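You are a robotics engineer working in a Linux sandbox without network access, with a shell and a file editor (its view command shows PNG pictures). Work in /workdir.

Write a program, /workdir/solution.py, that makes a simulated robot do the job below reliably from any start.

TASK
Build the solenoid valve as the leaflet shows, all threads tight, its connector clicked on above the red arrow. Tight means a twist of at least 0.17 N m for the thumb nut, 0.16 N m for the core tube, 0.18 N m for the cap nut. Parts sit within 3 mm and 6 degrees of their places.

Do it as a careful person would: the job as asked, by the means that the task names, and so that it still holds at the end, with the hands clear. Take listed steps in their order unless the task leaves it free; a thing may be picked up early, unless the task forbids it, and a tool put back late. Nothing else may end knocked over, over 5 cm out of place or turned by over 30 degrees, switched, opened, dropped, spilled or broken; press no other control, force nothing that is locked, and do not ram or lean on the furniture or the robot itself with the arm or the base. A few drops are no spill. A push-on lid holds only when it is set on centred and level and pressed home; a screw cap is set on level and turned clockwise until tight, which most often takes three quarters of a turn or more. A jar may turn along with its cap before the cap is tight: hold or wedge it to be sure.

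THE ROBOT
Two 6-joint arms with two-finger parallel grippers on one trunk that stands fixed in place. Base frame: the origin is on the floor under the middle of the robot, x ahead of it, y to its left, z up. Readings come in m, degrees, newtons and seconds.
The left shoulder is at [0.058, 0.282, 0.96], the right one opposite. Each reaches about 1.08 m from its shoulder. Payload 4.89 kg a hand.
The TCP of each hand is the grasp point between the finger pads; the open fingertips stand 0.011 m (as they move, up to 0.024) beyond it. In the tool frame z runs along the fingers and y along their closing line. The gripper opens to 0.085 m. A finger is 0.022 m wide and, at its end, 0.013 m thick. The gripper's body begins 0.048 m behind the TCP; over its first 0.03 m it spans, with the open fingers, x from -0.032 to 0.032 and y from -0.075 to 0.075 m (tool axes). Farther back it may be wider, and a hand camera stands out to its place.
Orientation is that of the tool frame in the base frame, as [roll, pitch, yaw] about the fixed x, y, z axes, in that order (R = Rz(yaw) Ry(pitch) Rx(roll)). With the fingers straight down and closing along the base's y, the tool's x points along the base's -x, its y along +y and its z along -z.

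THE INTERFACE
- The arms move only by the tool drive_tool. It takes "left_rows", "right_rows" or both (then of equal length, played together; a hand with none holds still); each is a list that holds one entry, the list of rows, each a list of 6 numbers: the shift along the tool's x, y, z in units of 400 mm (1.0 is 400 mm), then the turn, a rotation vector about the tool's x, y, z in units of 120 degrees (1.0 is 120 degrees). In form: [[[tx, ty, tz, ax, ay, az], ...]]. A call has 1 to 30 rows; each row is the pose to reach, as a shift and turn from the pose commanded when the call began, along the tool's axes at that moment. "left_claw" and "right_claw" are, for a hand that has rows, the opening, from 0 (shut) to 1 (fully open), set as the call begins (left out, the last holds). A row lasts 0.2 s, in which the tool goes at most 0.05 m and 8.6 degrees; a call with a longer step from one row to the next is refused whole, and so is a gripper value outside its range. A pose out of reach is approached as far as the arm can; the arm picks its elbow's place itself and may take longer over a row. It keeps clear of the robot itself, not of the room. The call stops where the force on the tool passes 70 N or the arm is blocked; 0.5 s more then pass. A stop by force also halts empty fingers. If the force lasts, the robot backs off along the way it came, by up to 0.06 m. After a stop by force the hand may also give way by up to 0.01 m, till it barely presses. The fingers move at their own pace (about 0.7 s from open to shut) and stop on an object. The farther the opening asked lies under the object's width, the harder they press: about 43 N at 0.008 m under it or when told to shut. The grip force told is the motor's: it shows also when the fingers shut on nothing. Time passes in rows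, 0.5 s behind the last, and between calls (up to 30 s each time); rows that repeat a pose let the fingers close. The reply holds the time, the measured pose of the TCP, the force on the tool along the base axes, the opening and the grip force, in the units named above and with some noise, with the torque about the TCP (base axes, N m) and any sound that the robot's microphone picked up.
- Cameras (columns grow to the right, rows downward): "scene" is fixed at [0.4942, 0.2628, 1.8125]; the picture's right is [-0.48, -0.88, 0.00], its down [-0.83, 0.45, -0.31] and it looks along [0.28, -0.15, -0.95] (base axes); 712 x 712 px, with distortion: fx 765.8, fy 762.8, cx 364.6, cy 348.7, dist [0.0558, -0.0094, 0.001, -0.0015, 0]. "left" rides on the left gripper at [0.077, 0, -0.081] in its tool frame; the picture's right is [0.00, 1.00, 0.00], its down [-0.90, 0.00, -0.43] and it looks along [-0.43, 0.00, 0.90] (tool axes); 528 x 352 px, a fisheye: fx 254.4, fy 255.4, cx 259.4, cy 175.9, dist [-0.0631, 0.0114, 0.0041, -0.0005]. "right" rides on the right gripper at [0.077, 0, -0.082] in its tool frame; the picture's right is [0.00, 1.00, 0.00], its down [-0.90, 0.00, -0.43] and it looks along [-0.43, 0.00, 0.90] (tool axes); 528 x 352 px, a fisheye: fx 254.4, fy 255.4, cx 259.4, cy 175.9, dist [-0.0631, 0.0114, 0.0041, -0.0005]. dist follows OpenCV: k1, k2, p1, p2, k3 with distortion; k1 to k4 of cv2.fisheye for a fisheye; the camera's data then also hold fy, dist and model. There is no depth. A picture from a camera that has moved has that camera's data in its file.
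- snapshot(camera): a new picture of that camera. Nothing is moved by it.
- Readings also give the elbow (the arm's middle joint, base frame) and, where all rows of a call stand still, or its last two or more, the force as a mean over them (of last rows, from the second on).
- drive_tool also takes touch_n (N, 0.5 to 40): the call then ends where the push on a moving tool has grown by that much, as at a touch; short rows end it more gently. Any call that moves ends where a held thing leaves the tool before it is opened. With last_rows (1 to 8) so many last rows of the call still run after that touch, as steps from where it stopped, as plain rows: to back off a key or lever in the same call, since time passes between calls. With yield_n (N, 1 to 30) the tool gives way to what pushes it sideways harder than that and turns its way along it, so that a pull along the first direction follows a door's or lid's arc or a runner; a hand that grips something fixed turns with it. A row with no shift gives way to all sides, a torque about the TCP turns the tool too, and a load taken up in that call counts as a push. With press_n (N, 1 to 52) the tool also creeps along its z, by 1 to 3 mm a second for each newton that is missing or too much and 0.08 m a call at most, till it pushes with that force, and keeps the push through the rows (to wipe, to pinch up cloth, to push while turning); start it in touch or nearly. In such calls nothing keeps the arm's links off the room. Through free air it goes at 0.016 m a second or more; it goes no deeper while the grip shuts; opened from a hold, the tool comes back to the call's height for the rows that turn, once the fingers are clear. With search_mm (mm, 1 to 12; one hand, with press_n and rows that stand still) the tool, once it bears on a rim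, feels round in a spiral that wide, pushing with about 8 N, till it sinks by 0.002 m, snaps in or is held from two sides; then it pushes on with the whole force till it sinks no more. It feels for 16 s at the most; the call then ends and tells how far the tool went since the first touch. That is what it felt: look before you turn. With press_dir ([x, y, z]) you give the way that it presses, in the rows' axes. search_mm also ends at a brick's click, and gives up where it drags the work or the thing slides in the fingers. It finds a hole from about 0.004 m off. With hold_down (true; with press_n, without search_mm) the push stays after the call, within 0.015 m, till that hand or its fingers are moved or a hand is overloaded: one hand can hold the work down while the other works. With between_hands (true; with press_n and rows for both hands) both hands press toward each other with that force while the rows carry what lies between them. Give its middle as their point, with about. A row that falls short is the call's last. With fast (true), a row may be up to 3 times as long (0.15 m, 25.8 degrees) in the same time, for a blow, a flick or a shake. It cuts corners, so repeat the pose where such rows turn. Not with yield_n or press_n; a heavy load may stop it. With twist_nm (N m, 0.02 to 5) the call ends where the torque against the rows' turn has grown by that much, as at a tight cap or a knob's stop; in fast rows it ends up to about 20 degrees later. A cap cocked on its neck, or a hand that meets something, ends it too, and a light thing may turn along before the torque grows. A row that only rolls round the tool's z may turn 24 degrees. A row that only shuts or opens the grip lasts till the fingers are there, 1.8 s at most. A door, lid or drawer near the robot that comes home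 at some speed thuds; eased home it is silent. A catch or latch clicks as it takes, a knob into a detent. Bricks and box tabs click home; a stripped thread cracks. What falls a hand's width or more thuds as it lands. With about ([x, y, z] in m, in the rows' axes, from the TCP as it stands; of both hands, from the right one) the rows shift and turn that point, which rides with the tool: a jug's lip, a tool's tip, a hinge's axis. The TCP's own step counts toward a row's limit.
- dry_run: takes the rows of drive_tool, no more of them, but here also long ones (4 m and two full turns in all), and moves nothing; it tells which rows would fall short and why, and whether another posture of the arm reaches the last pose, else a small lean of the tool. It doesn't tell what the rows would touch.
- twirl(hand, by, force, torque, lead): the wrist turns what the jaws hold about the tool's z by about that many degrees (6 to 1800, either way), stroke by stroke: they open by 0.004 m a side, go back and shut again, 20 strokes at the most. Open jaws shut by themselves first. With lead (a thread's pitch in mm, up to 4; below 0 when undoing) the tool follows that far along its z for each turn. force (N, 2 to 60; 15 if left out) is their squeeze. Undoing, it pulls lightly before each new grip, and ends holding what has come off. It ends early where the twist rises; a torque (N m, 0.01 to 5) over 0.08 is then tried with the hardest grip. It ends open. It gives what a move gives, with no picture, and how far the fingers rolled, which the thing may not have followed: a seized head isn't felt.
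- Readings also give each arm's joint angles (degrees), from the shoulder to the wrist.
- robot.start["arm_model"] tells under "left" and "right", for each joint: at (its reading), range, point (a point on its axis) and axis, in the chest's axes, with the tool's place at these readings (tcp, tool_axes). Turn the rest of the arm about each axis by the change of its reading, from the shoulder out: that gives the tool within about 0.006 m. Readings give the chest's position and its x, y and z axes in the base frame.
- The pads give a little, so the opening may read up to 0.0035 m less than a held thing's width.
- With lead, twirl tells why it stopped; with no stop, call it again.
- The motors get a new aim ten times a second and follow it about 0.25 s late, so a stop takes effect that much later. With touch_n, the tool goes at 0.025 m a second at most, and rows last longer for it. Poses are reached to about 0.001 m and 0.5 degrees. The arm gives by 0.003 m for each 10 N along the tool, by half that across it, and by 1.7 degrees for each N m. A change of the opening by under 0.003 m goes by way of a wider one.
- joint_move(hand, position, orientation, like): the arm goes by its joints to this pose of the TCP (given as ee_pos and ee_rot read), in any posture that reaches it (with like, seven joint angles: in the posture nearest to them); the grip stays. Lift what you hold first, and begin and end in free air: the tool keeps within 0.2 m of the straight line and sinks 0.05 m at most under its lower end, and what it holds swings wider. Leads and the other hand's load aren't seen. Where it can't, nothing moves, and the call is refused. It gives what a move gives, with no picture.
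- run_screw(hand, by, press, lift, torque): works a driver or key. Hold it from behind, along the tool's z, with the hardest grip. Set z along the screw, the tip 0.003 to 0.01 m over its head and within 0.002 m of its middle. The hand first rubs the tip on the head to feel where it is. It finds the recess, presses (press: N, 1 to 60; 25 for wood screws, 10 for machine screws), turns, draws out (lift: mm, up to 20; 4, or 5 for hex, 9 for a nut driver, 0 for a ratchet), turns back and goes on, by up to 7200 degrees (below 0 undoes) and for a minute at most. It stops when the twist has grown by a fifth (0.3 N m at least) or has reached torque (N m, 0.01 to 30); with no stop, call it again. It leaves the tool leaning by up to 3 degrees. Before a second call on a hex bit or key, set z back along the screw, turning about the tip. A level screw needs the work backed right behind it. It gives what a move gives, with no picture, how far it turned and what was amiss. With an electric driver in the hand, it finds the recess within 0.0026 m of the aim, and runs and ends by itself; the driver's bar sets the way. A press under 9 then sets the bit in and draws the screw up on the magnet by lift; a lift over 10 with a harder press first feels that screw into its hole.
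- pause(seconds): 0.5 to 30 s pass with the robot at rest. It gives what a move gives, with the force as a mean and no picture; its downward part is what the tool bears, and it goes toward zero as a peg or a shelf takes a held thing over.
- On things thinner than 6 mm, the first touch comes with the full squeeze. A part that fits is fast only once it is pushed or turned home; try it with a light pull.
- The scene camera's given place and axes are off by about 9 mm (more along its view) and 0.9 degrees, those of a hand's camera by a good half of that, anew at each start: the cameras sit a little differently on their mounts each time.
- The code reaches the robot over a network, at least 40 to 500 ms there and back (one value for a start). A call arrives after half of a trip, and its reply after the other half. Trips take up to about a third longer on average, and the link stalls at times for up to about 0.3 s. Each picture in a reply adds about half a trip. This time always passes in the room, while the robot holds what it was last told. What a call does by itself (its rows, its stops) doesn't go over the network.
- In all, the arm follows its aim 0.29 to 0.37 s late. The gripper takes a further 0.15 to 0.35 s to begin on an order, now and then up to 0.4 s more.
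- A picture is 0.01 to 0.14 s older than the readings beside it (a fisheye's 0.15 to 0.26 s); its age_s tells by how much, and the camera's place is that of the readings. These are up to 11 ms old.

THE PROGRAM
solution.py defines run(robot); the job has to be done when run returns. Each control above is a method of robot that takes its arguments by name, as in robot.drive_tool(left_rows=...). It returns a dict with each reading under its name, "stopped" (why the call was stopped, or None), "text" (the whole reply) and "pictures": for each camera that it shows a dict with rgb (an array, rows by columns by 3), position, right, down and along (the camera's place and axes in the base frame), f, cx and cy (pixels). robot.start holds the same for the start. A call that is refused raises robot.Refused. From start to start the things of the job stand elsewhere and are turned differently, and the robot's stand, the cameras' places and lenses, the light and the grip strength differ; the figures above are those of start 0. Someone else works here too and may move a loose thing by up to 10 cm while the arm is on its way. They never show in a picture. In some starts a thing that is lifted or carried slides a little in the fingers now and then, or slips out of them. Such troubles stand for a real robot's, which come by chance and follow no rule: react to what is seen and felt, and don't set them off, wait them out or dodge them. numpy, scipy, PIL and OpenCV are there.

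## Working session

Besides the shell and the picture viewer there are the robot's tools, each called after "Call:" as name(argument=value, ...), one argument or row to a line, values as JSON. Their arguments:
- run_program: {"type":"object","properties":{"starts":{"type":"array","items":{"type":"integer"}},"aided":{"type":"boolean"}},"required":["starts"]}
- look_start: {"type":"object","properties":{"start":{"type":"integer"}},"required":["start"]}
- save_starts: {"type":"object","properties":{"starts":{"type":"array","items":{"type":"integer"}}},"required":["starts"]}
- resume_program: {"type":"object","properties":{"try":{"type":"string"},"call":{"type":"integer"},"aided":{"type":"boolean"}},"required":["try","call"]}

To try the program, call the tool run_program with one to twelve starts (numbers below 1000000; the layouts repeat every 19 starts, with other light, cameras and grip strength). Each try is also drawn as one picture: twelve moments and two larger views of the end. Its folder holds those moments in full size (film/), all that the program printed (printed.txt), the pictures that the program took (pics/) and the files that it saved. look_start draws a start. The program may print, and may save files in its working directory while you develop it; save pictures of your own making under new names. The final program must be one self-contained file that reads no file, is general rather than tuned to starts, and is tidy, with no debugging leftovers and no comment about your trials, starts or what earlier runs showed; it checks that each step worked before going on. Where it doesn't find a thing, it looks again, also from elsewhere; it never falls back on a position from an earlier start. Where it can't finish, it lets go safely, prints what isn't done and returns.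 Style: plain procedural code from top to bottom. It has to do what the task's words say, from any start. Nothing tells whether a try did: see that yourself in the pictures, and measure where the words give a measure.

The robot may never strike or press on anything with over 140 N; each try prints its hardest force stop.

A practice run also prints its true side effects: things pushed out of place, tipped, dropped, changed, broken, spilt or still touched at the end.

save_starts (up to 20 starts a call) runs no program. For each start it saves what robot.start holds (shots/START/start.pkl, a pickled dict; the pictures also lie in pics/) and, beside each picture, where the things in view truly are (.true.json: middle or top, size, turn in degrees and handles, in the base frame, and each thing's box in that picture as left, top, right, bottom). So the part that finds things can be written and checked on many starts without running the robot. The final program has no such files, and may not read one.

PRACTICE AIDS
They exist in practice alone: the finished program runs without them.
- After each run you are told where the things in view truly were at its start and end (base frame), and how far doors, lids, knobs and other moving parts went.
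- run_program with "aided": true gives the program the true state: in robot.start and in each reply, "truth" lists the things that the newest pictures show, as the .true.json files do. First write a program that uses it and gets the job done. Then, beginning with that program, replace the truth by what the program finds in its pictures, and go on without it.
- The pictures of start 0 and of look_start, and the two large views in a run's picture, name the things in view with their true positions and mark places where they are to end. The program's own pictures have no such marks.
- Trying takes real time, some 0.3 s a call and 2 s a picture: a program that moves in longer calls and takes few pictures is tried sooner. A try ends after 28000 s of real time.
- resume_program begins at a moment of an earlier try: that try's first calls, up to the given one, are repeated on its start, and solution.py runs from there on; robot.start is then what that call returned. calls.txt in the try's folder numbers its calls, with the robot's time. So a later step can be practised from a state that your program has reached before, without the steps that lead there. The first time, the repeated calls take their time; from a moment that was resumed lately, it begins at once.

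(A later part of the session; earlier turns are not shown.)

```bash
cd /workdir; cat src/a_head.py src/c_motion.py
```

```text
"""Builds the solenoid valve of the leaflet. Lengths are in mm, angles in degrees."""
import math
from collections import namedtuple
from copy import copy
from functools import lru_cache
from itertools import islice, product
from types import SimpleNamespace

import cv2
import numpy as np
from scipy.spatial.transform import Rotation

HANDS = ('left', 'right')
S = SimpleNamespace()   # the robot, its newest readings and all that has been found out


# ---------------------------------------------------------------- frames and shapes

def frame(shift=(0, 0, 0), turn=(0, 0, 0)):
    T = np.eye(4)
    T[:3, :3] = cv2.Rodrigues(np.radians(np.asarray(turn, float)))[0]
    T[:3, 3] = shift
    return T


def inv(T):
    return np.linalg.inv(T)


def apply(T, points):
    return points @ T[:3, :3].T + T[:3, 3]


def wrap(angle, period=360):
    return (angle + period / 2) % period - period / 2


def norm(v):
    return np.linalg.norm(v, axis=-1)


def yaw_of(T):
    return math.degrees(math.atan2(T[1, 0], T[0, 0]))


def tilt_of(T):
    return math.degrees(math.acos(np.clip(T[2, 2], -1, 1)))


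def apart(a, b):
    return math.dist(a[:2], b[:2])


def heading(yaw):
    return np.array([math.cos(math.radians(yaw)), math.sin(math.radians(yaw)), 0])


def box(half_x, half_y, corner, z0, z1, x=0, y=0):
    """A shape is a tuple of such upright prisms; the last number tells solid from hollow."""
    return x, y, half_x, half_y, corner, z0, z1, 1


def rod(radius, z0, z1, x=0):
    return box(radius, radius, radius, z0, z1, x)


def bore(radius, z0, z1, x=0):
    return x, 0, radius, radius, radius, z0 - 0.01, z1 + 0.01, -1


def inside(shape, P, skin=0.15):
    found = np.zeros(P.shape[:-1], bool)
    for x, y, hx, hy, corner, z0, z1, sign in shape:
        off = np.hypot(np.maximum(abs(P[..., 0] - x) - hx + corner, 0),
                       np.maximum(abs(P[..., 1] - y) - hy + corner, 0)) - corner
        hit = (off < -sign * skin) & (P[..., 2] > z0 + sign * skin) & (P[..., 2] < z1 - sign * skin)
        found = found | hit if sign > 0 else found & ~hit
    return found


@lru_cache(None)
def outline(prism, step):
    """Evenly spaced points round a prism's cross-section, and the tangents there."""
    x, y, hx, hy, corner = prism[:5]
    angle = (np.arange(257) + 0.5) * np.pi / 128
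    normal = np.c_[np.cos(angle), np.sin(angle)]
    path = (x, y) + np.sign(normal) * (hx - corner, hy - corner) + corner * normal
    run = np.r_[0, np.cumsum(norm(np.diff(path, axis=0)))]
    at = np.linspace(0, run[-1], 4 * max(3, round(run[-1] / step / 4)), endpoint=False)
    points, ahead = (np.c_[np.interp(s, run, path[:, 0]), np.interp(s, run, path[:, 1])] for s in (at, at + 0.05))
    return points, (ahead - points) / norm(ahead - points)[:, None]


@lru_cache(400)
def seen_edges(shape, eye, step):
    """Points and tangents of the rims and side contours that an eye can see (shape's frame)."""
    eye, points, tangents = np.array(eye), [], []
    for prism in shape:
        rim, along = outline(prism, step)
        for z in prism[5:7]:
            points.append(np.c_[rim, np.full(len(rim), z)])
            tangents.append(np.c_[along, np.zeros(len(rim))])
        if prism[7] > 0:
            fine = outline(prism, 0.5)[0]
            ray, middle = fine - eye[:2], prism[:2] - eye[:2]
            side = np.arctan2(middle[0] * ray[:, 1] - middle[1] * ray[:, 0], ray @ middle)
            heights = np.arange(prism[5] + step / 2, prism[6], step)
            for i in (side.argmin(), side.argmax()):
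                points.append(np.c_[np.tile(fine[i], (len(heights), 1)), heights])
                tangents.append(np.tile((0, 0, 1.0), (len(heights), 1)))
    points, tangents = np.vstack(points), np.vstack(tangents)
    ray = (eye - points) / norm(eye - points)[:, None]
    keep = inside(shape, points, -0.2) & (norm(np.cross(ray, tangents)) > 0.3)
    keep[keep] = ~hidden(shape, points[keep], eye)
    return points[keep], tangents[keep]


def hidden(shape, points, eye):
    ray = (eye - points) / norm(eye - points)[:, None]
    return inside(shape, points[:, None] + np.r_[0, np.geomspace(0.6, 90, 28)][:, None] * ray[:, None]).any(1)


@lru_cache(None)
def cloud(shape, step):
    """Points all over the outside of a shape."""
    points = []
    for prism in (p for p in shape if p[7] > 0):
        rim = outline(prism, step)[0]
        for z in np.linspace(prism[5], prism[6], math.ceil((prism[6] - prism[5]) / step) + 1):
            points.append(np.c_[rim, np.full(len(rim), z)])
        for share in np.arange(0, 1, step / max(prism[2:4])):
            ring = prism[:2] + share * (outline(prism, step / max(share, 0.01))[0] - prism[:2])
            points += [np.c_[ring, np.full(len(ring), z)] for z in prism[5:7]]
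    return np.vstack(points)


def tip_reach(gap):
    """How far the fingertips stand beyond the TCP."""
    return math.sqrt(57.15 ** 2 - (gap / 2 - 5.85) ** 2) - 32.85


def hand_shape(gap):
    """Fingers, knuckles, inner and outer links, palm, body, wrist and camera in the tool frame."""
    half, tip = round(gap) / 2, tip_reach(round(gap))
    jaws = [prism for side in (-1, 1) for prism in (box(11.5, 7, 1, tip - 42, tip, 0, side * (half + 6.5)),
                                                    box(14, 13, 1, tip - 62, tip - 40, 0, side * (half + 16)),
                                                    box(20, 9, 1, -70, tip - 40, 0, side * (half + 7)),
                                                    box(14, 11, 1, -70, -33, 0, side * 64))]
    return (*jaws, box(22, 40, 5, -60, -48), box(33, 64 + half / 4, 20, -100, -48), rod(46, -300, -62),
            box(35, 24, 5, -125, -60, 67))


# ---------------------------------------------------------------- the parts

STUD = 48.4     # the studs' distance from the valve's axis
PLUG = 36.4     # the plug's distance from the coil's axis, on the side of the red arrow (-y)

SHAPES = {
    'valve body': (box(85, 48, 0.5, 0, 7.5), box(60.2, 28.1, 4, 7.5, 39.8), bore(20.2, 34.2, 39.8),
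                   bore(10, 16.5, 34.2), rod(3, 39.8, 59.3, STUD), rod(3, 39.8, 59.3, -STUD)),
    'strainer': (rod(9, 0, 16.8), bore(6.5, 0, 16.8)),
    'diaphragm': (rod(18.9, 0.3, 3), rod(13, 3, 5), rod(5.8, 5, 16.6)),
    'large spring': (rod(8.4, 0, 16.5), bore(7, 0, 16.5)),
    'bonnet': (box(60.1, 28, 4, 0, 7.5), rod(17.6, 7.5, 21.2), rod(10.5, 21.2, 29.5), bore(8, 22, 29.5),
               bore(3.75, 0, 7.5, STUD), bore(3.75, 0, 7.5, -STUD)),
    'thumb nut': (rod(12.1, 10.1, 22), rod(6.4, 0, 10.1), bore(3.4, 0, 22)),
    'plunger': (rod(6.8, 0, 31.8), rod(3.4, 31.8, 38.5)),
    'small spring': (rod(5.9, 0, 14.5), bore(4.7, 0, 14.5)),
    'core tube': (rod(9.4, 12.1, 60.7), rod(16.5, 0, 12.1), rod(3.3, 60.7, 73.7)),
    'coil': (box(22, 22, 6, 0, 41.9), box(13.7, 13.4, 1, 0, 11.4, 0, -35.4),
             box(7, 4.7, 1, 11.4, 18.8, 0, -PLUG), bore(10.2, 0, 41.9)),
    'coil ring': (rod(16, 0, 8.4), bore(10.5, 0, 8.4)),
    'cap nut': (rod(13.6, 0, 11.4), rod(9, 11.4, 14.8), bore(3.4, 0, 10)),
    'connector': (box(12.7, 10.85, 1.5, 0, 29.7), box(5.3, 5.5, 1, 14.5, 21.5, 0, -16.3), rod(3.7, 29.7, 29.9)),
    'block': (box(28, 14, 3, 0, 16), bore(8, 0, 16)),    # no part of the valve, but its hole looks like one
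}
# How much redder, bluer and brighter than the mat each part looks (logarithms).
COLOURS = {'valve body': (0.18, -0.27, -0.2), 'strainer': (0.08, -0.03, -0.17), 'diaphragm': (0.21, -0.31, -0.46),
           'large spring': (0.05, -0.02, -0.25), 'bonnet': (0.23, -0.42, -0.04), 'thumb nut': (0.08, -0.03, 0),
           'plunger': (0.02, 0.02, -0.67), 'small spring': (0.06, -0.02, -0.22), 'core tube': (0.12, -0.17, -0.12),
           'coil': (0.09, -0.02, -0.79), 'coil ring': (-0.16, 0.38, -0.44), 'cap nut': (0.21, -0.39, -0.02),
           'connector': (0.09, -0.06, -0.23), 'block': (0.14, -0.14, 0.22)}
EITHER_WAY_UP = ('strainer', 'large spring', 'small spring', 'coil ring')

# How an upright part is held: which of its prisms, and how far up it the fingertips end.
GRIPS = {'valve body': (1, 13), 'strainer': (0, 10.5), 'diaphragm': (2, 8), 'large spring': (0, 3.5),
         'bonnet': (1, 9.5), 'thumb nut': (0, 10), 'plunger': (0, 11), 'small spring': (0, 2), 'core tube': (0, 25),
         'coil': (0, 15), 'coil ring': (0, 1.8), 'cap nut': (0, 2), 'connector': (0, 12)}

# The leaflet's steps. Heights are those of the part's foot over the bench: where it enters, where it stops while
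# it is held, and where it ends. shows is the least support of its edges in pictures when it is there. A thread needs
# a twist (N m); tips is the fingertips' height while it is run down, and rim their height on the part's widest rim.
Step = namedtuple('Step', 'name mouth stop seat shows x y twist tips rim', defaults=(0,) * 5)
STEPS = (Step('strainer', 34.2, 29.3, 16.3, 0.5),
         Step('diaphragm', 39.8, 34, 34, 0.55),
         Step('large spring', 50.8, 40, 39.2, 0.38),
         Step('bonnet', 59.5, 39.9, 39.9, 0.5),
         Step('thumb nut', 59.5, 54.2, 47.6, 0.3, x=STUD, twist=0.17, tips=63.5, rim=59),
         Step('thumb nut', 59.5, 54.2, 47.6, 0.3, x=-STUD, twist=0.17, tips=63.5, rim=59),
         Step('plunger', 69.5, 61.9, 61.9, 0.3),
         Step('small spring', 100.5, 95, 93.7, 0.24),
         Step('core tube', 108.3, 66.1, 62, 0.33, twist=0.16, tips=90, rim=67.5),
         Step('coil', 122.7, 74.6, 74.6, 0.42),
         Step('coil ring', 122.7, 116.8, 116.8, 0.5),
         Step('cap nut', 135.7, 133.8, 125.8, 0.39, twist=0.18, tips=129, rim=128),
         Step('connector', 93.5, 92, 86.6, 0.42, y=-PLUG))
PITCH = 1.0     # of all threads
TIGHT = 0.26    # N m, well over what each thread needs
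DRAG = 4.0      # how far the core tube, and the coil with it, may turn along as the cap nut is tightened
PLAY = 11       # how much wider than a part the fingers open to go round it


# ---------------------------------------------------------------- moving a hand

class Trouble(Exception):
    """A step did not go as meant."""


def tool(hand):
    pose = frame(np.array(S.last[hand + '_ee_pos']) * 1000)
    pose[:3, :3] = Rotation.from_euler('xyz', S.last[hand + '_ee_rot'], degrees=True).as_matrix()
    return pose


def gap(hand):
    return S.last[hand + '_finger_gap'] * 1000


def force(hand):
    return np.array(S.last.get(hand + '_mean force') or S.last[hand + '_contact_force'])


def tool_at(stance):
    """A stance is x, y, z, yaw and lean. With yaw 0 the camera is on the robot's side and lean tips the fingers ahead."""
    return frame(stance[:3], (0, 0, stance[3])) @ frame(turn=(0, 180 - stance[4], 0))


def stance_of(hand):
    pose, joints = tool(hand), S.last[hand + '_joint angles']
    wound = (joints[6] - joints[0]) * (1 if hand == 'left' else -1)
    yaw = wound + wrap(math.degrees(math.atan2(-pose[0, 1], pose[1, 1])) - wound)
    return np.r_[pose[:3, 3], yaw, math.degrees(math.atan2(-pose[2, 0], -pose[2, 2]))]


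def drive(hand, steps, opening=None, **stops):
    """Plays poses given relative to the tool; tells why the call stopped early, if it did."""
    rows = [[*(T[:3, 3] / 400), *(Rotation.from_matrix(T[:3, :3]).as_rotvec(degrees=True) / 120)] for T in steps]
    order = {hand + '_rows': [np.round(rows, 7).tolist()]}
    if opening is not None:
        order[hand + '_claw'] = float(np.clip(opening / 85, 0, 1))
    S.last = S.robot.drive_tool(**order, **stops)
    S.snapped |= any(line.startswith('heard') and ('snap' in line or 'click' in line) for line in S.last['text'].split('\n'))
    return S.last['stopped']


def follow(hand, stances):
    """Plays stances, one a row."""
    for first in range(0, len(stances), 28):
        back = inv(tool(hand))
        stopped = drive(hand, [back @ tool_at(stance) for stance in stances[first:first + 28]])
        if stopped:
            raise Trouble(f'the {hand} hand was stopped: {stopped}')
    if 5 < norm(tool(hand)[:3, 3] - stances[-1][:3]) < 20:
        shift(hand, stances[-1][:3] - tool(hand)[:3, 3], 4, touch_n=8)
    if norm(tool(hand)[:3, 3] - stances[-1][:3]) > 8:
        raise Trouble(f'the {hand} hand fell short of its aim')


def shift(hand, way, pace=40, **stops):
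    """Shifts the tool along the base axes without turning it."""
    way = tool(hand)[:3, :3].T @ way
    count = int(np.clip(math.ceil(norm(way) / pace), 1, 29))
    return drive(hand, [frame(way * min(k + 1, count) / count) for k in range(count + 1)], **stops)


def set_fingers(hand, opening):
    drive(hand, [np.eye(4)] * 3, opening)


def centre(hand, point, goal, within):
    """Nudges the tool till a point of it stands over the goal. Single moves scatter, so the readings decide."""
    for attempt in range(10):
        pose = tool(hand)
        miss = np.r_[goal[:2] - apply(pose, point)[:2], 0]
        if norm(miss) < within * (1 + attempt / 10):
            return
        way, hop = pose[:3, :3].T @ miss * (1 if norm(miss) > 1.2 else 0.6), pose[2, :3] * 2.5
        drive(hand, [frame(way + hop), frame(way), frame(way)])


def look(hand):
    picture = S.robot.snapshot(camera=hand)['pictures'][hand]
    return make_view(hand, picture, tool(hand), gap(hand))


# ---------------------------------------------------------------- reach and room

CELL = 2
GROUND = np.stack(np.meshgrid(np.arange(300, 1400, CELL), np.arange(-900, 900, CELL), [0], indexing='ij'), -1)[:, :, 0]
MARGINS = (2, 4, 8, 12, 20)
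SIDE = {'left': 1, 'right': -1}
HUB = np.array([200, 0])    # toward here a hand gains reach and gets clear of the wall


def cells(points):
    index = np.rint((points[..., :2] - GROUND[0, 0, :2]) / CELL).astype(int)
    return index[..., 0].clip(0, GROUND.shape[0] - 1), index[..., 1].clip(0, GROUND.shape[1] - 1)


def heights(without=()):
    """A map of how high things stand on the bench. The clutter's outline is drawn wide; S.trim takes some of that off."""
    tops = -grown(-S.clutter, S.trim // CELL)
    for thing in S.things:
        if not any(thing is other for other in without):
            points = apply(thing.pose, cloud(shape_of(thing), 1.5))
            np.maximum.at(tops, cells(points), points[:, 2] - S.table)
    return tops


def terrain(without=()):
    """That map, widened by each of the margins."""
    tops = heights(without)
    return {margin: grown(tops, margin // CELL) for margin in MARGINS}


def bearing(hand, place):
    return math.degrees(math.atan2(*(place[:2] - S.shoulder[hand][:2])[::-1]))


def arm_at(hand, stance):
    """Places along the forearm and wrist at a stance, and how far the arm then stays within its limits."""
    axis = tool_at(stance)[:3, 2]
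    wrist = stance[:3] - 242 * axis
    ray = wrist - S.shoulder[hand]
    pan = bearing(hand, wrist) + SIDE[hand] * math.degrees(math.asin(min(1, 133 / norm(ray[:2]))))
    across = heading(pan + 90)
    out = np.cross(axis, across)
    knuckle = wrist - 100 * out / norm(out)
    arm = knuckle + SIDE[hand] * 133 * across - S.shoulder[hand]
    forearm = S.shoulder[hand] + np.outer((1, 0.87, 0.74), arm)
    spare = min(814 - norm(arm), norm(arm) - 260, 164 - abs(stance[3] - pan), forearm[0, 1] - 78 - S.wall,
                wrist[1] - 102 - S.wall, stance[1] - 107 - S.wall)
    return np.vstack([forearm, wrist, knuckle, knuckle - 25 * out, (knuckle + forearm[0]) / 2]), spare


def reaches(hand, stance, spare=0):
    return arm_at(hand, stance)[1] >= spare


def bulk(hand, stance, opening, load=None):
    """Points on the arm, the hand and what it holds, with their heights over the bench."""
    pose, joints = tool_at(stance), arm_at(hand, stance)[0]
    points = [apply(pose, cloud(hand_shape(opening), 7)), *(joints[:, None] + cloud((rod(42, -46, 0),), 14))]
    if load:
        points.append(apply(pose @ load.in_tool, cloud(shape_of(load), 5)))
    return np.vstack(points) - (0, 0, S.table)


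def room(hand, stance, opening, maps, load=None):
    """The widest margin that the hand keeps from all things at a stance; 0 if it doesn't fit or reach."""
    if not reaches(hand, stance):
        return 0
    points = bulk(hand, stance, opening, load)
    at = cells(points)
    return max([margin for margin in MARGINS if (maps[margin][at] - points[:, 2]).max() < 0.5 or
                not maps[margin][at].any()], default=0)


def slack(name):
    """How high a held part is kept over all things, for it may slide down in the fingers."""
    return 6 + min(20, max(prism[6] for prism in SHAPES[name]) - GRIPS[name][1])


def floors(hand, way, opening, maps, load):
    """How low the tool may pass at each stance of a way, with a wide, a middling and a narrow margin round things."""
    found = []
    for stance in way:
        height = min(stance[2], S.table + 130)
        points = bulk(hand, np.r_[stance[:2], height, stance[3:]], opening, load)
        at = cells(points)
        found.append([height + (maps[margin][at] - points[:, 2]).max() for margin in (12, 8, 4)])
    return np.transpose(found)


def route(hand, goal, opening, maps, load=None):
    """Stances that lead over all things to just above the goal, no higher than needed. None if there is no way.
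    A load is carried round things where that keeps it lower. Where need be, the hand draws back to turn."""
    start, best = stance_of(hand), (np.inf, None)
    lift, run, spare = slack(load.name) if load else 18, goal - start, min(0, arm_at(hand, start)[1] - 4)
    across = np.r_[-run[1], run[0], 0, 0, 0] / 100
    for pull in (0, 130, 260):
        for bend in (0, 12, -12, 24, -24, 40, -40) if load and not pull and apart(start, goal) > 80 else (0,):
            corners = np.array([start, start + run / 4 + bend * across, goal - run / 4 + bend * across, goal])
            if pull:
                corners[1:3] = [np.r_[s[:2] + pull * (HUB - s[:2]) / apart(HUB, s), s[2:]] for s in (start, goal)]
            way = resampled(corners * (1, 1, 0, 1, 1), 12, 6)
            way[:, 2] = np.linspace(start[2], goal[2], len(way))
            for tightness, floor in enumerate(floors(hand, way, opening, maps, load) + lift):
                floor = np.maximum(floor, np.r_[start[2], np.zeros(len(way) - 2), goal[2]] if load else way[:, 2])
                floor = np.minimum(np.maximum.accumulate(floor), np.maximum.accumulate(floor[::-1])[::-1])
                floor = (floor - 14 * abs(np.arange(len(way)) - np.arange(len(way))[:, None])).max(1)
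                path = np.c_[way[:, :2], floor, way[:, 3:]]
                cost = floor.max() + floor[-1] + floor.mean() + 90 * tightness + pull + abs(bend) / 4
                if cost < best[0] and all(reaches(hand, stance, spare) for stance in path):
                    best = cost, path
        if best[0] < 3 * max(start[2], goal[2]) + 340:
            break
    return best[1]


def resampled(corners, pace, turn):
    run = np.diff(corners, axis=0)
    rows = np.r_[0, np.cumsum(np.maximum(norm(run[:, :3]) / pace, norm(run[:, 3:]) / turn) + 1e-9)]
    at = np.linspace(0, rows[-1], math.ceil(rows[-1]) + 1)
    return np.array([np.interp(at, rows, column) for column in corners.T]).T


def travel(hand, goal, opening=85):
    """Takes a hand over all things to a stance, or to as little above it as is clear of them.
    The fingers move only while the hand stands. From a dead end it first goes back the way it came."""
    other = HANDS[hand == 'left']
    if apart(tool(other)[:3, 3], parking(other)) > 30 and apart(goal, parking(hand)) > 30:
        travel(other, parking(other))
    load = S.held[hand]
    opening = gap(hand) if load else opening
    maps = terrain([load])
    path = route(hand, goal, max(opening, gap(hand)), maps, load)
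    if path is None and not load and hand in S.trail:
        follow(hand, resampled(np.vstack([stance_of(hand), S.trail.pop(hand)[::-1]]), 25, 7))
        path = route(hand, goal, max(opening, gap(hand)), maps)
    if path is None:
        raise Trouble(f'no free way for the {hand} hand')
    S.trail[hand] = path
    if opening > gap(hand) + 3:
        rise = max(path[0, 2], floors(hand, path[:1], (opening + gap(hand)) / 2, maps, None)[2, 0] + 5) - tool(hand)[2, 3]
        if rise > 3:
            shift(hand, (0, 0, rise))
        set_fingers(hand, opening)
    pace = 16 if load else 36
    follow(hand, np.vstack([resampled(np.array([stance_of(hand), path[0]]), pace, 7)[1:], resampled(path, pace, 7.6),
                            path[-1], path[-1]]))
    if load:
        check_grip(hand)
    elif opening < gap(hand) - 3:
        set_fingers(hand, opening)


def parking(hand):
    return np.array([430, 380 * SIDE[hand], S.table + 240, 0, 0])


def check_grip(hand):
    if gap(hand) < S.held[hand].width - 3:
        name, S.held[hand] = S.held[hand].name, None
        raise Trouble(f'the {name} is not in the fingers')
```

```bash
cd /workdir; cat src/f_build.py
```

```text
# ---------------------------------------------------------------- building

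def place_of(step, valve):
    turn = S.coil_turn if step.name in ('coil', 'connector') else 0
    return valve @ frame(turn=(0, 0, turn)) @ frame((step.x, step.y, step.seat))


def work_stance(step, valve, yaw, height):
    """The upright stance with the fingertips at this height over the bench, at a step's place."""
    return np.r_[place_of(step, valve)[:2, 3], valve[2, 3] + height + 24, yaw, 0]


def builders(step, valve, spare=3):
    """The arms that reach a step's place with the fingers straight down."""
    height = max(step.mouth, 60, 136 * (step.mouth > 110 or step.y != 0)) + slack(step.name) + 2 + GRIPS[step.name][1]
    return [hand for hand in HANDS if reaches(hand, work_stance(step, valve, 0, height), spare)]


def bring_valve_in_reach():
    """Drags the valve the least way that brings all its places into the reach of an arm."""
    for _ in range(8):
        valve, maps = S.valve, terrain([S.valve])
        if all(builders(step, valve.pose) for step in STEPS[S.done:]):
            return
        moves = sorted(((far, way, turn) for far in range(16, 130, 6) for way in range(110, 251, 10)
                        for turn in range(-24, 25, 8)), key=lambda move: move[0] + abs(move[2]) / 2 + 40 * (move[0] > 45))
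        grips = [(hand, grip_at(valve, yaw, lean)[0]) for lean in (0, -15, 15, -30, 28)
                 for hand in HANDS for yaw in grip_yaws(valve)]
        grips = [(hand, stance) for hand, stance in grips
                 if reaches(hand, stance + (0, 0, 50, 0, 0), 3) and room(hand, stance, 70, maps)]
        for far, way, turn in moves:
            place = valve.pose[:3, 3]
            change = [frame(place + share * far * heading(way), (0, 0, share * turn)) @ frame(-place)
                      for share in (0.25, 0.5, 0.75, 1)]
            if all(builders(step, change[-1] @ valve.pose, 9) for step in STEPS[S.done:]) and \
                    not any(maps[4][cells(apply(c @ valve.pose, cloud(shape_of(valve), 4)))].any() for c in change):
                drags = [(hand, stance, np.r_[apply(change[-1], stance[:3]), stance[3] + turn, stance[4]])
                         for hand, stance in grips]
                drags = [drag for drag in drags if room(drag[0], drag[2], 70, maps)]
                if drags:
                    break
        else:
            raise Trouble('no way to bring the valve into reach')
        hand, stance, goal = drags[0]
        note('drag', hand, far, way, turn, stance)
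        sight_valve(hand)
        valve.width = grip_width(valve)
        take(hand, valve, stance)
        follow(hand, resampled(np.array([stance_of(hand), goal]), 3, 1.5))
        let_go(hand)
        S.sighted = {}
        sight_valve(hand)
    raise Trouble('the valve does not come into reach')


def plan_build(part, step, hands, at_part, at_valve):
    """A hand, a grip and a yaw at the valve that take an upright part straight to its place; or None."""
    offers, square, part.width = [], not is_round(SHAPES[part.name][0]), grip_width(part)
    for hand in hands if tilt_of(part.pose) < 15 else ():
        valve = S.sighted.get(hand, S.valve.pose)
        facing = bearing(hand, valve[:3, 3]) + 9 * SIDE[hand]
        fits = lru_cache(None)(lambda yaw: room(hand, work_stance(step, valve, yaw, step.stop + GRIPS[part.name][1]),
                                                part.width + 14, at_valve))
        grip = grip_at(part, grip_yaws(part)[0], 0)[0]
        for yaw in grip_yaws(part):
            stance = np.r_[grip[:3], yaw, 0]
            space = reaches(hand, stance + (0, 0, 50, 0, 0), 3) and \
                room(hand, stance, part.width + PLAY, at_part)
            turn = yaw_of(valve) - yaw_of(part.pose)
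            ends = yaw + turn + np.arange(-720, 721, 180 if part.name == 'bonnet' else 360) if square else \
                round(facing, -1) + np.arange(-60, 61, 30)
            for end in ends if space else ():
                if abs(end - facing) < 160 and fits(end):
                    effort = abs(yaw - stance_of(hand)[3]) / 150 + abs(end - yaw) / 200 + abs(end - facing) / 300
                    reach = max(apart(stance, S.shoulder[hand]), apart(valve[:3, 3], S.shoulder[hand]))
                    offers.append((math.log(min(space, 12) * min(fits(end), 12)) - effort - reach / 200, hand, stance, end))
    return max(offers, key=lambda offer: offer[0])[1:] if offers else None


def plan_move(part, step, near_hand):
    """The next move with a part: hand, grip, and either the yaw at the valve or a stance to set it down at first.
    A part that stays lying is to lie across the arm, for so it can be stood up."""
    hands = builders(step, S.valve.pose)
    for trim, grips in ((0, proper_grips), (6, proper_grips), (6, makeshift_grips)):
        S.trim = trim
        maps = terrain([part]), terrain([part, S.valve])
        plan = near_hand in hands and plan_build(part, step, [near_hand], *maps) or plan_build(part, step, hands, *maps)
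        if plan:
            return *plan, None
        for hand, stance, goal in restagings(part, grips(part), hands, maps[0]):
            landed = new_thing(part.name, landing(part.name, tool_at(goal) @ part.in_tool))
            across = abs(landed.pose[:3, 2] @ heading(bearing(hand, goal))) < 0.7
            if across if tilt_of(landed.pose) > 15 else plan_build(landed, step, hands, *maps):
                return hand, stance, None, goal
    raise Trouble(f'no way to take hold of the {part.name}')


def fetch(step):
    """Takes the step's part, first standing it up or moving it nearer if need be. Gives the hand and its yaw to be."""
    if not any(thing.name == step.name and (thing.sure or not S.troubles) for thing in S.things):
        search(step.name)
    parts = [thing for thing in S.things if thing.name == step.name]
    if not parts:
        raise Trouble(f'the {step.name} has not been seen')
    part, examined = sorted(parts, key=lambda p: apart(p.pose[:3, 3], S.valve.pose[:3, 3]))[S.troubles // 2 % len(parts)], None
    earlier, S.tried = S.tried, S.tried + [(part.name, middle_of(part))]
    for _ in range(14):
        hand, stance, yaw, goal = plan_move(part, step, examined)
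        note('plan', part.name, 'build' if goal is None else 'restage', hand, stance, yaw, goal)
        if goal is None:
            sight_valve(hand)
        if examined != hand:
            examine(hand, part, stance)
            examined = hand
            continue
        take(hand, part, stance)
        S.tried = earlier
        if goal is None:
            return hand, yaw
        set_down(hand, goal)
        examined = None
    raise Trouble(f'the {step.name} can not be brought to the valve')


def foot(hand):
    """Where the held part's foot is; its height counts from the bench."""
    return (tool(hand) @ S.held[hand].in_tool)[:3, 3] - (0, 0, S.level[hand])


def check_hold(hand, view):
    """Sees how the part sits in the fingers now. A slide shows against the picture taken when it was gripped."""
    part = S.held[hand]
    shape, (before, in_tool) = SHAPES[part.name], part.as_gripped
    points = cloud(shape, 0.7 + shape[0][2] / 40)
    points = apply(in_tool, points[~hidden(shape, points, apply(inv(before.tool @ in_tool), camera(before)[:3, 3]))])
    uv, shown = in_sight(before, apply(before.tool, points))
    then, slides, alike = sample(before.field, uv[None])[0], np.arange(0, slack(part.name), 0.4), []
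    for slid in slides:
        uv, still = in_sight(view, apply(view.tool, points + (0, 0, slid)))
        a, b = then[shown & still].ravel(), sample(view.field, uv[None])[0][shown & still].ravel()
        alike.append(a @ b / (norm(a) * norm(b) + 1e-6))
    slid = slides[np.argmax(alike)] if max(alike) > max(alike[0] + 0.08, 0.35) else 0
    in_tool = frame((0, 0, slid)) @ in_tool
    seen = inv(view.tool) @ fit([view], shape, view.tool @ in_tool, (0.4, 0.4, 1, 0, 0, 0 if is_round(shape[0]) else 3),
                                (2.5, 1.5, 1, 0.7))
    note('hold', part.name, 'slid %.1f alike %.2f %.2f' % (slid, alike[0], max(alike)), 'fit', seen[:3, 3] - in_tool[:3, 3],
         'yaw %.1f' % yaw_of(inv(in_tool) @ seen))
    seen[[0, 2], 3] = in_tool[[0, 2], 3]
    part.in_tool = seen


def check_valve(hand, view):
    """Makes sure that the valve still stands where it was sighted."""
    part, shape = S.held[hand], shape_of(S.valve)
    cover = [(SHAPES[part.name], tool(hand) @ part.in_tool)]
    pose = fit([view], shape, S.sighted[hand], (2, 2, 0, 0, 0, 2), (3, 2, 1, 0.7), cover)
    moved = inv(S.sighted[hand]) @ pose
    note('valve', moved[:2, 3], 'yaw %.2f' % yaw_of(moved), 'sup %.2f' % support([view], shape, pose, cover))
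    if support([view], shape, pose, cover) < 0.25 or norm(moved[:2, 3]) > 2.5 or abs(yaw_of(moved)) > 2:
        raise Trouble('the valve is not where it was')


def aim(hand, place, within):
    """Brings the held part over its place, turned as it has to be."""
    part = S.held[hand]
    for _ in range(0 if is_round(SHAPES[part.name][0]) else 3):
        turn = wrap(yaw_of(place) - yaw_of(tool(hand) @ part.in_tool), 180)
        if abs(turn) > 0.3:
            drive(hand, [frame(turn=(0, 0, -turn * share)) for share in (0.5, 1, 1)])
    centre(hand, part.in_tool[:3, 3], place[:3, 3], within)


def lower(hand, height, touch=3):
    """Lowers the held part's foot gently to a height; tells whether it touched on the way."""
    touched = shift(hand, (0, 0, height - foot(hand)[2]), 1.3, touch_n=touch)
    check_grip(hand)
    return bool(touched)


def feel_in(hand, middle):
    """Rubs the held part lightly over ever farther points round a middle, giving way where it is pushed aside.
    Tells whether it sank."""
    top = foot(hand)[2]
    for k in range(12):
        way, push = (middle + 0.5 * math.sqrt(k) * heading(137.5 * k) - foot(hand))[:2], force(hand)[:2]
        way = np.r_[way / 4 + push / 6 if norm(push) > 2.2 else way, 0] @ tool(hand)[:3, :3]
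        drive(hand, [frame(way * share) for share in (0.33, 0.67, 1, 1)], press_n=3)
        check_grip(hand)
        if foot(hand)[2] < top - 1.5:
            note('felt in', k, (foot(hand) - middle)[:2], foot(hand)[2] - top, force(hand))
            return True
    return False


def clicks_on(hand):
    """Presses the held connector, at need feeling round for the plug; tells whether it was heard to go home."""
    for feeling in ({}, {'search_mm': 2.5}):
        drive(hand, [np.eye(4)] * 8, press_n=14, **feeling)
        note('pressed', feeling, foot(hand), force(hand), [l for l in S.last['text'].split('\n') if 'heard' in l], S.last['stopped'])
        check_grip(hand)
        if S.snapped:
            return True
    return False


def sinks(hand, step, place):
    """Lowers the held part to its stop, feeling for the way where it meets a rim or binds. Tells if it got there,
    or, on the studs or the tube, so near that it settles by its own weight."""
    def guided():
        return step.name in ('bonnet', 'coil') and foot(hand)[2] < step.mouth - 4
    off = foot(hand) - place[:3, 3]
    for _ in range(16):
        touched = lower(hand, step.stop - 5, 6 if guided() else 3)
        note('down', step.name, 'aimed', off[:2], 'at', (foot(hand) - place[:3, 3])[:2], 'over stop %.1f' % (foot(hand)[2] - step.stop), force(hand), touched)
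        if not touched:
            raise Trouble(f'nothing bears the {step.name}')
        if step.name == 'connector':
            return foot(hand)[2] < step.mouth + 2.5 and clicks_on(hand)
        if foot(hand)[2] < step.stop + min(2.5, (step.mouth - step.stop) / 2):
            return True
        if not feel_in(hand, foot(hand) if guided() else place[:3, 3]):
            break
    return guided() and foot(hand)[2] < step.stop + 8


def insert(hand, step, place):
    """Brings the held part into its place. Where it doesn't go in, lifts it and looks again."""
    for _ in range(3):
        view, S.snapped = look(hand), False
        check_hold(hand, view)
        check_valve(hand, view)
        aim(hand, place, 1.0)
        if not lower(hand, step.mouth + 3):
            aim(hand, place, 0.4)
        if sinks(hand, step, place):
            return
        shift(hand, (0, 0, step.mouth + slack(step.name) - foot(hand)[2]), 3)
        check_grip(hand)
    raise Trouble(f'the {step.name} does not go in')


def tighten(hand, step):
    """Twists a part by its widest rim with the hardest grip; tells whether it stood the twist that it needs."""
    valve, width = S.sighted[hand], 2 * max(prism[2] for prism in SHAPES[step.name])
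    facing = bearing(hand, valve[:3, 3]) + 9 * SIDE[hand]
    stance = work_stance(step, valve, facing + wrap(yaw_of(valve) + 15 - facing, 180), step.rim + tip_reach(width) - 24)
    for twist in (TIGHT, TIGHT, step.twist + 0.04, step.twist + 0.02, step.twist):
        set_fingers(hand, width + 9)
        follow(hand, resampled(np.array([stance_of(hand), np.r_[stance[:2], tool(hand)[2, 3], stance[3:]]]), 5, 7))
        centre(hand, np.zeros(3), stance, 0.6)
        shift(hand, (0, 0, stance[2] - tool(hand)[2, 3]), 3, touch_n=5)
        set_fingers(hand, 0)
        gripped, before = abs(gap(hand) - width) < 3, stance_of(hand)[3]
        stopped = gripped and drive(hand, [frame(turn=(0, 0, angle + 1)) for angle in range(30)], twist_nm=twist)
        note('tighten', step.name, twist, 'went %.1f' % (before - stance_of(hand)[3]), gap(hand), S.last[hand + '_finger_force'], force(hand), stopped)
        if stopped and 'torque grew' in stopped:
            break
    set_fingers(hand, width + 9)
    return bool(stopped and 'torque grew' in stopped)


def screw(hand, step):
    """Runs the part down its thread and tightens it."""
    valve, turns = S.sighted[hand], (step.stop - step.seat) / PITCH
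    goal = work_stance(step, valve, bearing(hand, valve[:3, 3]) + 9 * SIDE[hand], step.tips)
    if apart(tool(hand)[:3, 3], goal) > 3:
        travel(hand, goal, grip_width(new_thing(step.name, np.eye(4))) + 9)
    for turn in range(1, round(turns) + 4):
        if tilt_of(tool(hand)) < 179.1:
            follow(hand, [stance_of(hand) * (1, 1, 1, 1, 0)] * 2)
        if abs(goal[2] - tool(hand)[2, 3]) > 0.9:
            shift(hand, (0, 0, goal[2] - tool(hand)[2, 3]), 4, touch_n=6)
        centre(hand, np.zeros(3), goal, 0.6)
        S.last = S.robot.twirl(hand=hand, by=360, lead=PITCH, torque=TIGHT)
        stopped = S.last['stopped'] or ''
        if stopped or turn > turns:
            note('screwed', step.name, turn, S.last.get('fingers rolled'), stopped)
        if 'torque asked for' in stopped or (stopped or turn > turns) and tighten(hand, step):
            return
    raise Trouble(f'the {step.name} does not get tight')


def built(steps):
    """What these steps add to the valve body's shape."""
    return tuple((x + step.x, y + step.y, hx, hy, corner, z0 + step.seat, z1 + step.seat, sign) for step in steps
                 for x, y, hx, hy, corner, z0, z1, sign in SHAPES[step.name] if sign > 0 or z1 > 25)


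def inspect(hand, step):
    """Looks for a step's part on the valve. Gives its pose against its place, or None if it doesn't show there."""
    valve = sight_valve(hand)
    shape, place = SHAPES[step.name], place_of(step, valve)
    cover = [(SHAPES['valve body'] + built(other for other in STEPS[:S.done] if other is not step), valve)]
    facing = bearing(hand, place[:3, 3]) + 9 * SIDE[hand]
    yaws = facing + np.array([45, -45]) * np.sign(stance_of(hand)[3] - facing + 1e-6)
    views = [view_from(hand, work_stance(step, valve, yaw, step.stop + 20) + np.r_[25 * heading(yaw), 0, 0]) for yaw in yaws]
    give = (1, 1, 0.3, 0.5, 0.5, 0 if is_round(shape[0]) else 4)
    tries = [fit(views, shape, frame((0, 0, high)) @ place, give, (2, 1.5, 1, 0.7), cover)
             for high in (0, *range(4, round(max(18, step.mouth - step.seat)) + 1, 4))]
    scores = [support(views, shape, pose, cover) for pose in tries]
    best = int(np.argmax(np.array(scores) - 0.1 * (np.arange(len(tries)) > 0)))
    off = inv(place) @ tries[best]
    note('inspected', step.name, off[:3, 3], 'tilt %.1f yaw %.1f' % (tilt_of(off), yaw_of(off)), np.array(scores[:5]), scores[best])
    return off if scores[best] > step.shows * min(1, 1.12 - 0.12 * S.troubles) else None


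def left_on_valve(hand, step):
    """After a mishap at the valve, a part that has gone from the bench may be at its place: its pose against that."""
    on_bench = sum(thing.name == step.name and thing.sure for thing in S.things)
    if on_bench < [other.name for other in STEPS[S.done:]].count(step.name) and (S.placed or S.troubles > 2):
        S.valve.extra = built(STEPS[:S.done + 1])
        return inspect(hand, step)
    return None


def take_back(hand, step, off):
    """Takes hold again of a part that has stuck on its way in. Gives the hand and its yaw to be."""
    part = new_thing(step.name, place_of(step, S.sighted[hand]) @ off)
    plan = plan_build(part, step, [hand], *[terrain([S.valve])] * 2)
    if not plan:
        raise Trouble(f'no way to take hold of the {step.name}')
    S.things.append(part)
    take(hand, part, plan[1])
    return hand, plan[2]


def square_coil(hand):
    """Sees how the coil stands, and turns it the rest of its way; only clockwise, which loosens nothing."""
    step = next(step for step in STEPS if step.name == 'coil')
    for last in (False, False, True):
        off = inspect(hand, step)
        if off is None:
            raise Trouble('the coil is not to be seen')
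        S.coil_turn += yaw_of(off)
        note('coil stands', S.coil_turn)
        if last or S.troubles or S.coil_turn < 2.2:
            return
        take_back(hand, step, np.eye(4))
        stopped = drive(hand, [frame(turn=(0, 0, S.coil_turn * min(row / 10, 1))) for row in range(1, 13)], twist_nm=0.45)
        note('squared', stopped, S.last[hand + '_wrist_torque'], force(hand))
        let_go(hand)
        S.things, S.sighted = S.things[:-1], {}


def build(step):
    """Does one step of the leaflet, and sees that it worked."""
    bring_valve_in_reach()
    hand = min(builders(step, S.valve.pose), key=lambda h: apart(S.shoulder[h], S.valve.pose[:3, 3]) - 200 * (h in S.sighted))
    off = left_on_valve(hand, step)
    if off is None or off[2, 3] > 3.5 + (step.stop - step.seat) * (step.twist > 0):
        S.valve.extra = built(STEPS[:S.done])
        if step.name == 'connector':
            square_coil(hand)
        hand, yaw = fetch(step) if off is None else take_back(hand, step, off)
        S.held[hand].as_gripped, S.placed = (look(hand), S.held[hand].in_tool), False
        travel(hand, work_stance(step, S.sighted[hand], yaw, step.mouth + 10 + GRIPS[step.name][1]))
        S.placed = True
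        insert(hand, step, place_of(step, S.sighted[hand]))
        S.things = [thing for thing in S.things if thing is not S.held[hand]]
        S.valve.extra = built(STEPS[:S.done + 1])
        let_go(hand)
    if step.twist:
        screw(hand, step)
    off = inspect(hand, step)
    if off is None or off[2, 3] > 3.5:
        raise Trouble(f'the {step.name} does not sit in its place')
    S.done, S.placed = S.done + 1, False


def make_safe():
    """Sets down what a hand still holds, and takes both hands up."""
    for hand in HANDS:
        part = S.held[hand]
        try:
            if part and gap(hand) < part.width - 3:
                S.held[hand] = None
            elif part and part is not S.valve:
                shift(hand, (0, 0, 12), 4)
                stance = stance_of(hand)
                goal = next(set_down_stances(hand, part, *stance[3:], free_spots(part, [hand]), terrain([part])), None)
                if goal is not None:
                    set_down(hand, goal)
                    S.placed = False
        except Trouble as trouble:
            print('While setting down:', trouble)
        if S.held[hand]:
            let_go(hand)
        goal = min(tool(hand)[2, 3] + 70, S.table + 175)
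        for _ in range(2):
            if tool(hand)[2, 3] < goal - 5:
                shift(hand, (0, 0, goal - tool(hand)[2, 3]), 15)


def begin(robot):
    chest = np.array(robot.start['chest position'])
    vars(S).update(robot=robot, last=robot.start, table=740, wall=-900, done=0, troubles=0, sweeps=0, trim=0, things=[], tried=[],
                   sighted={}, level={}, trail={}, calibrated=False, placed=False, snapped=False, coil_turn=DRAG,
                   valve=new_thing('valve body', None), held=dict.fromkeys(HANDS), mount={h: np.eye(4) for h in HANDS},
                   shoulder={h: 1000 * (chest + robot.start['arm_model'][h]['point'][0]) for h in HANDS},
                   clutter=np.float32(np.clip(1.9 * (GROUND[..., 0] - 900), 80, 280)))


def run(robot):
    begin(robot)
    while S.done < len(STEPS) and S.troubles < 6 and S.last['t'] < 4500:
        try:
            if S.troubles or not S.sweeps:
                survey()
            build(STEPS[S.done])
            S.troubles = 0
        except (Trouble, robot.Refused) as trouble:
            note('TROUBLE', STEPS[S.done].name, trouble)
            S.troubles += 1
            make_safe()
    try:
        for hand in HANDS:
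            travel(hand, parking(hand))
    except (Trouble, robot.Refused) as trouble:
        print('While parking:', trouble)
    print('Not done: ' + ', '.join(step.name for step in STEPS[S.done:]) if STEPS[S.done:] else 'The valve is built.')
```

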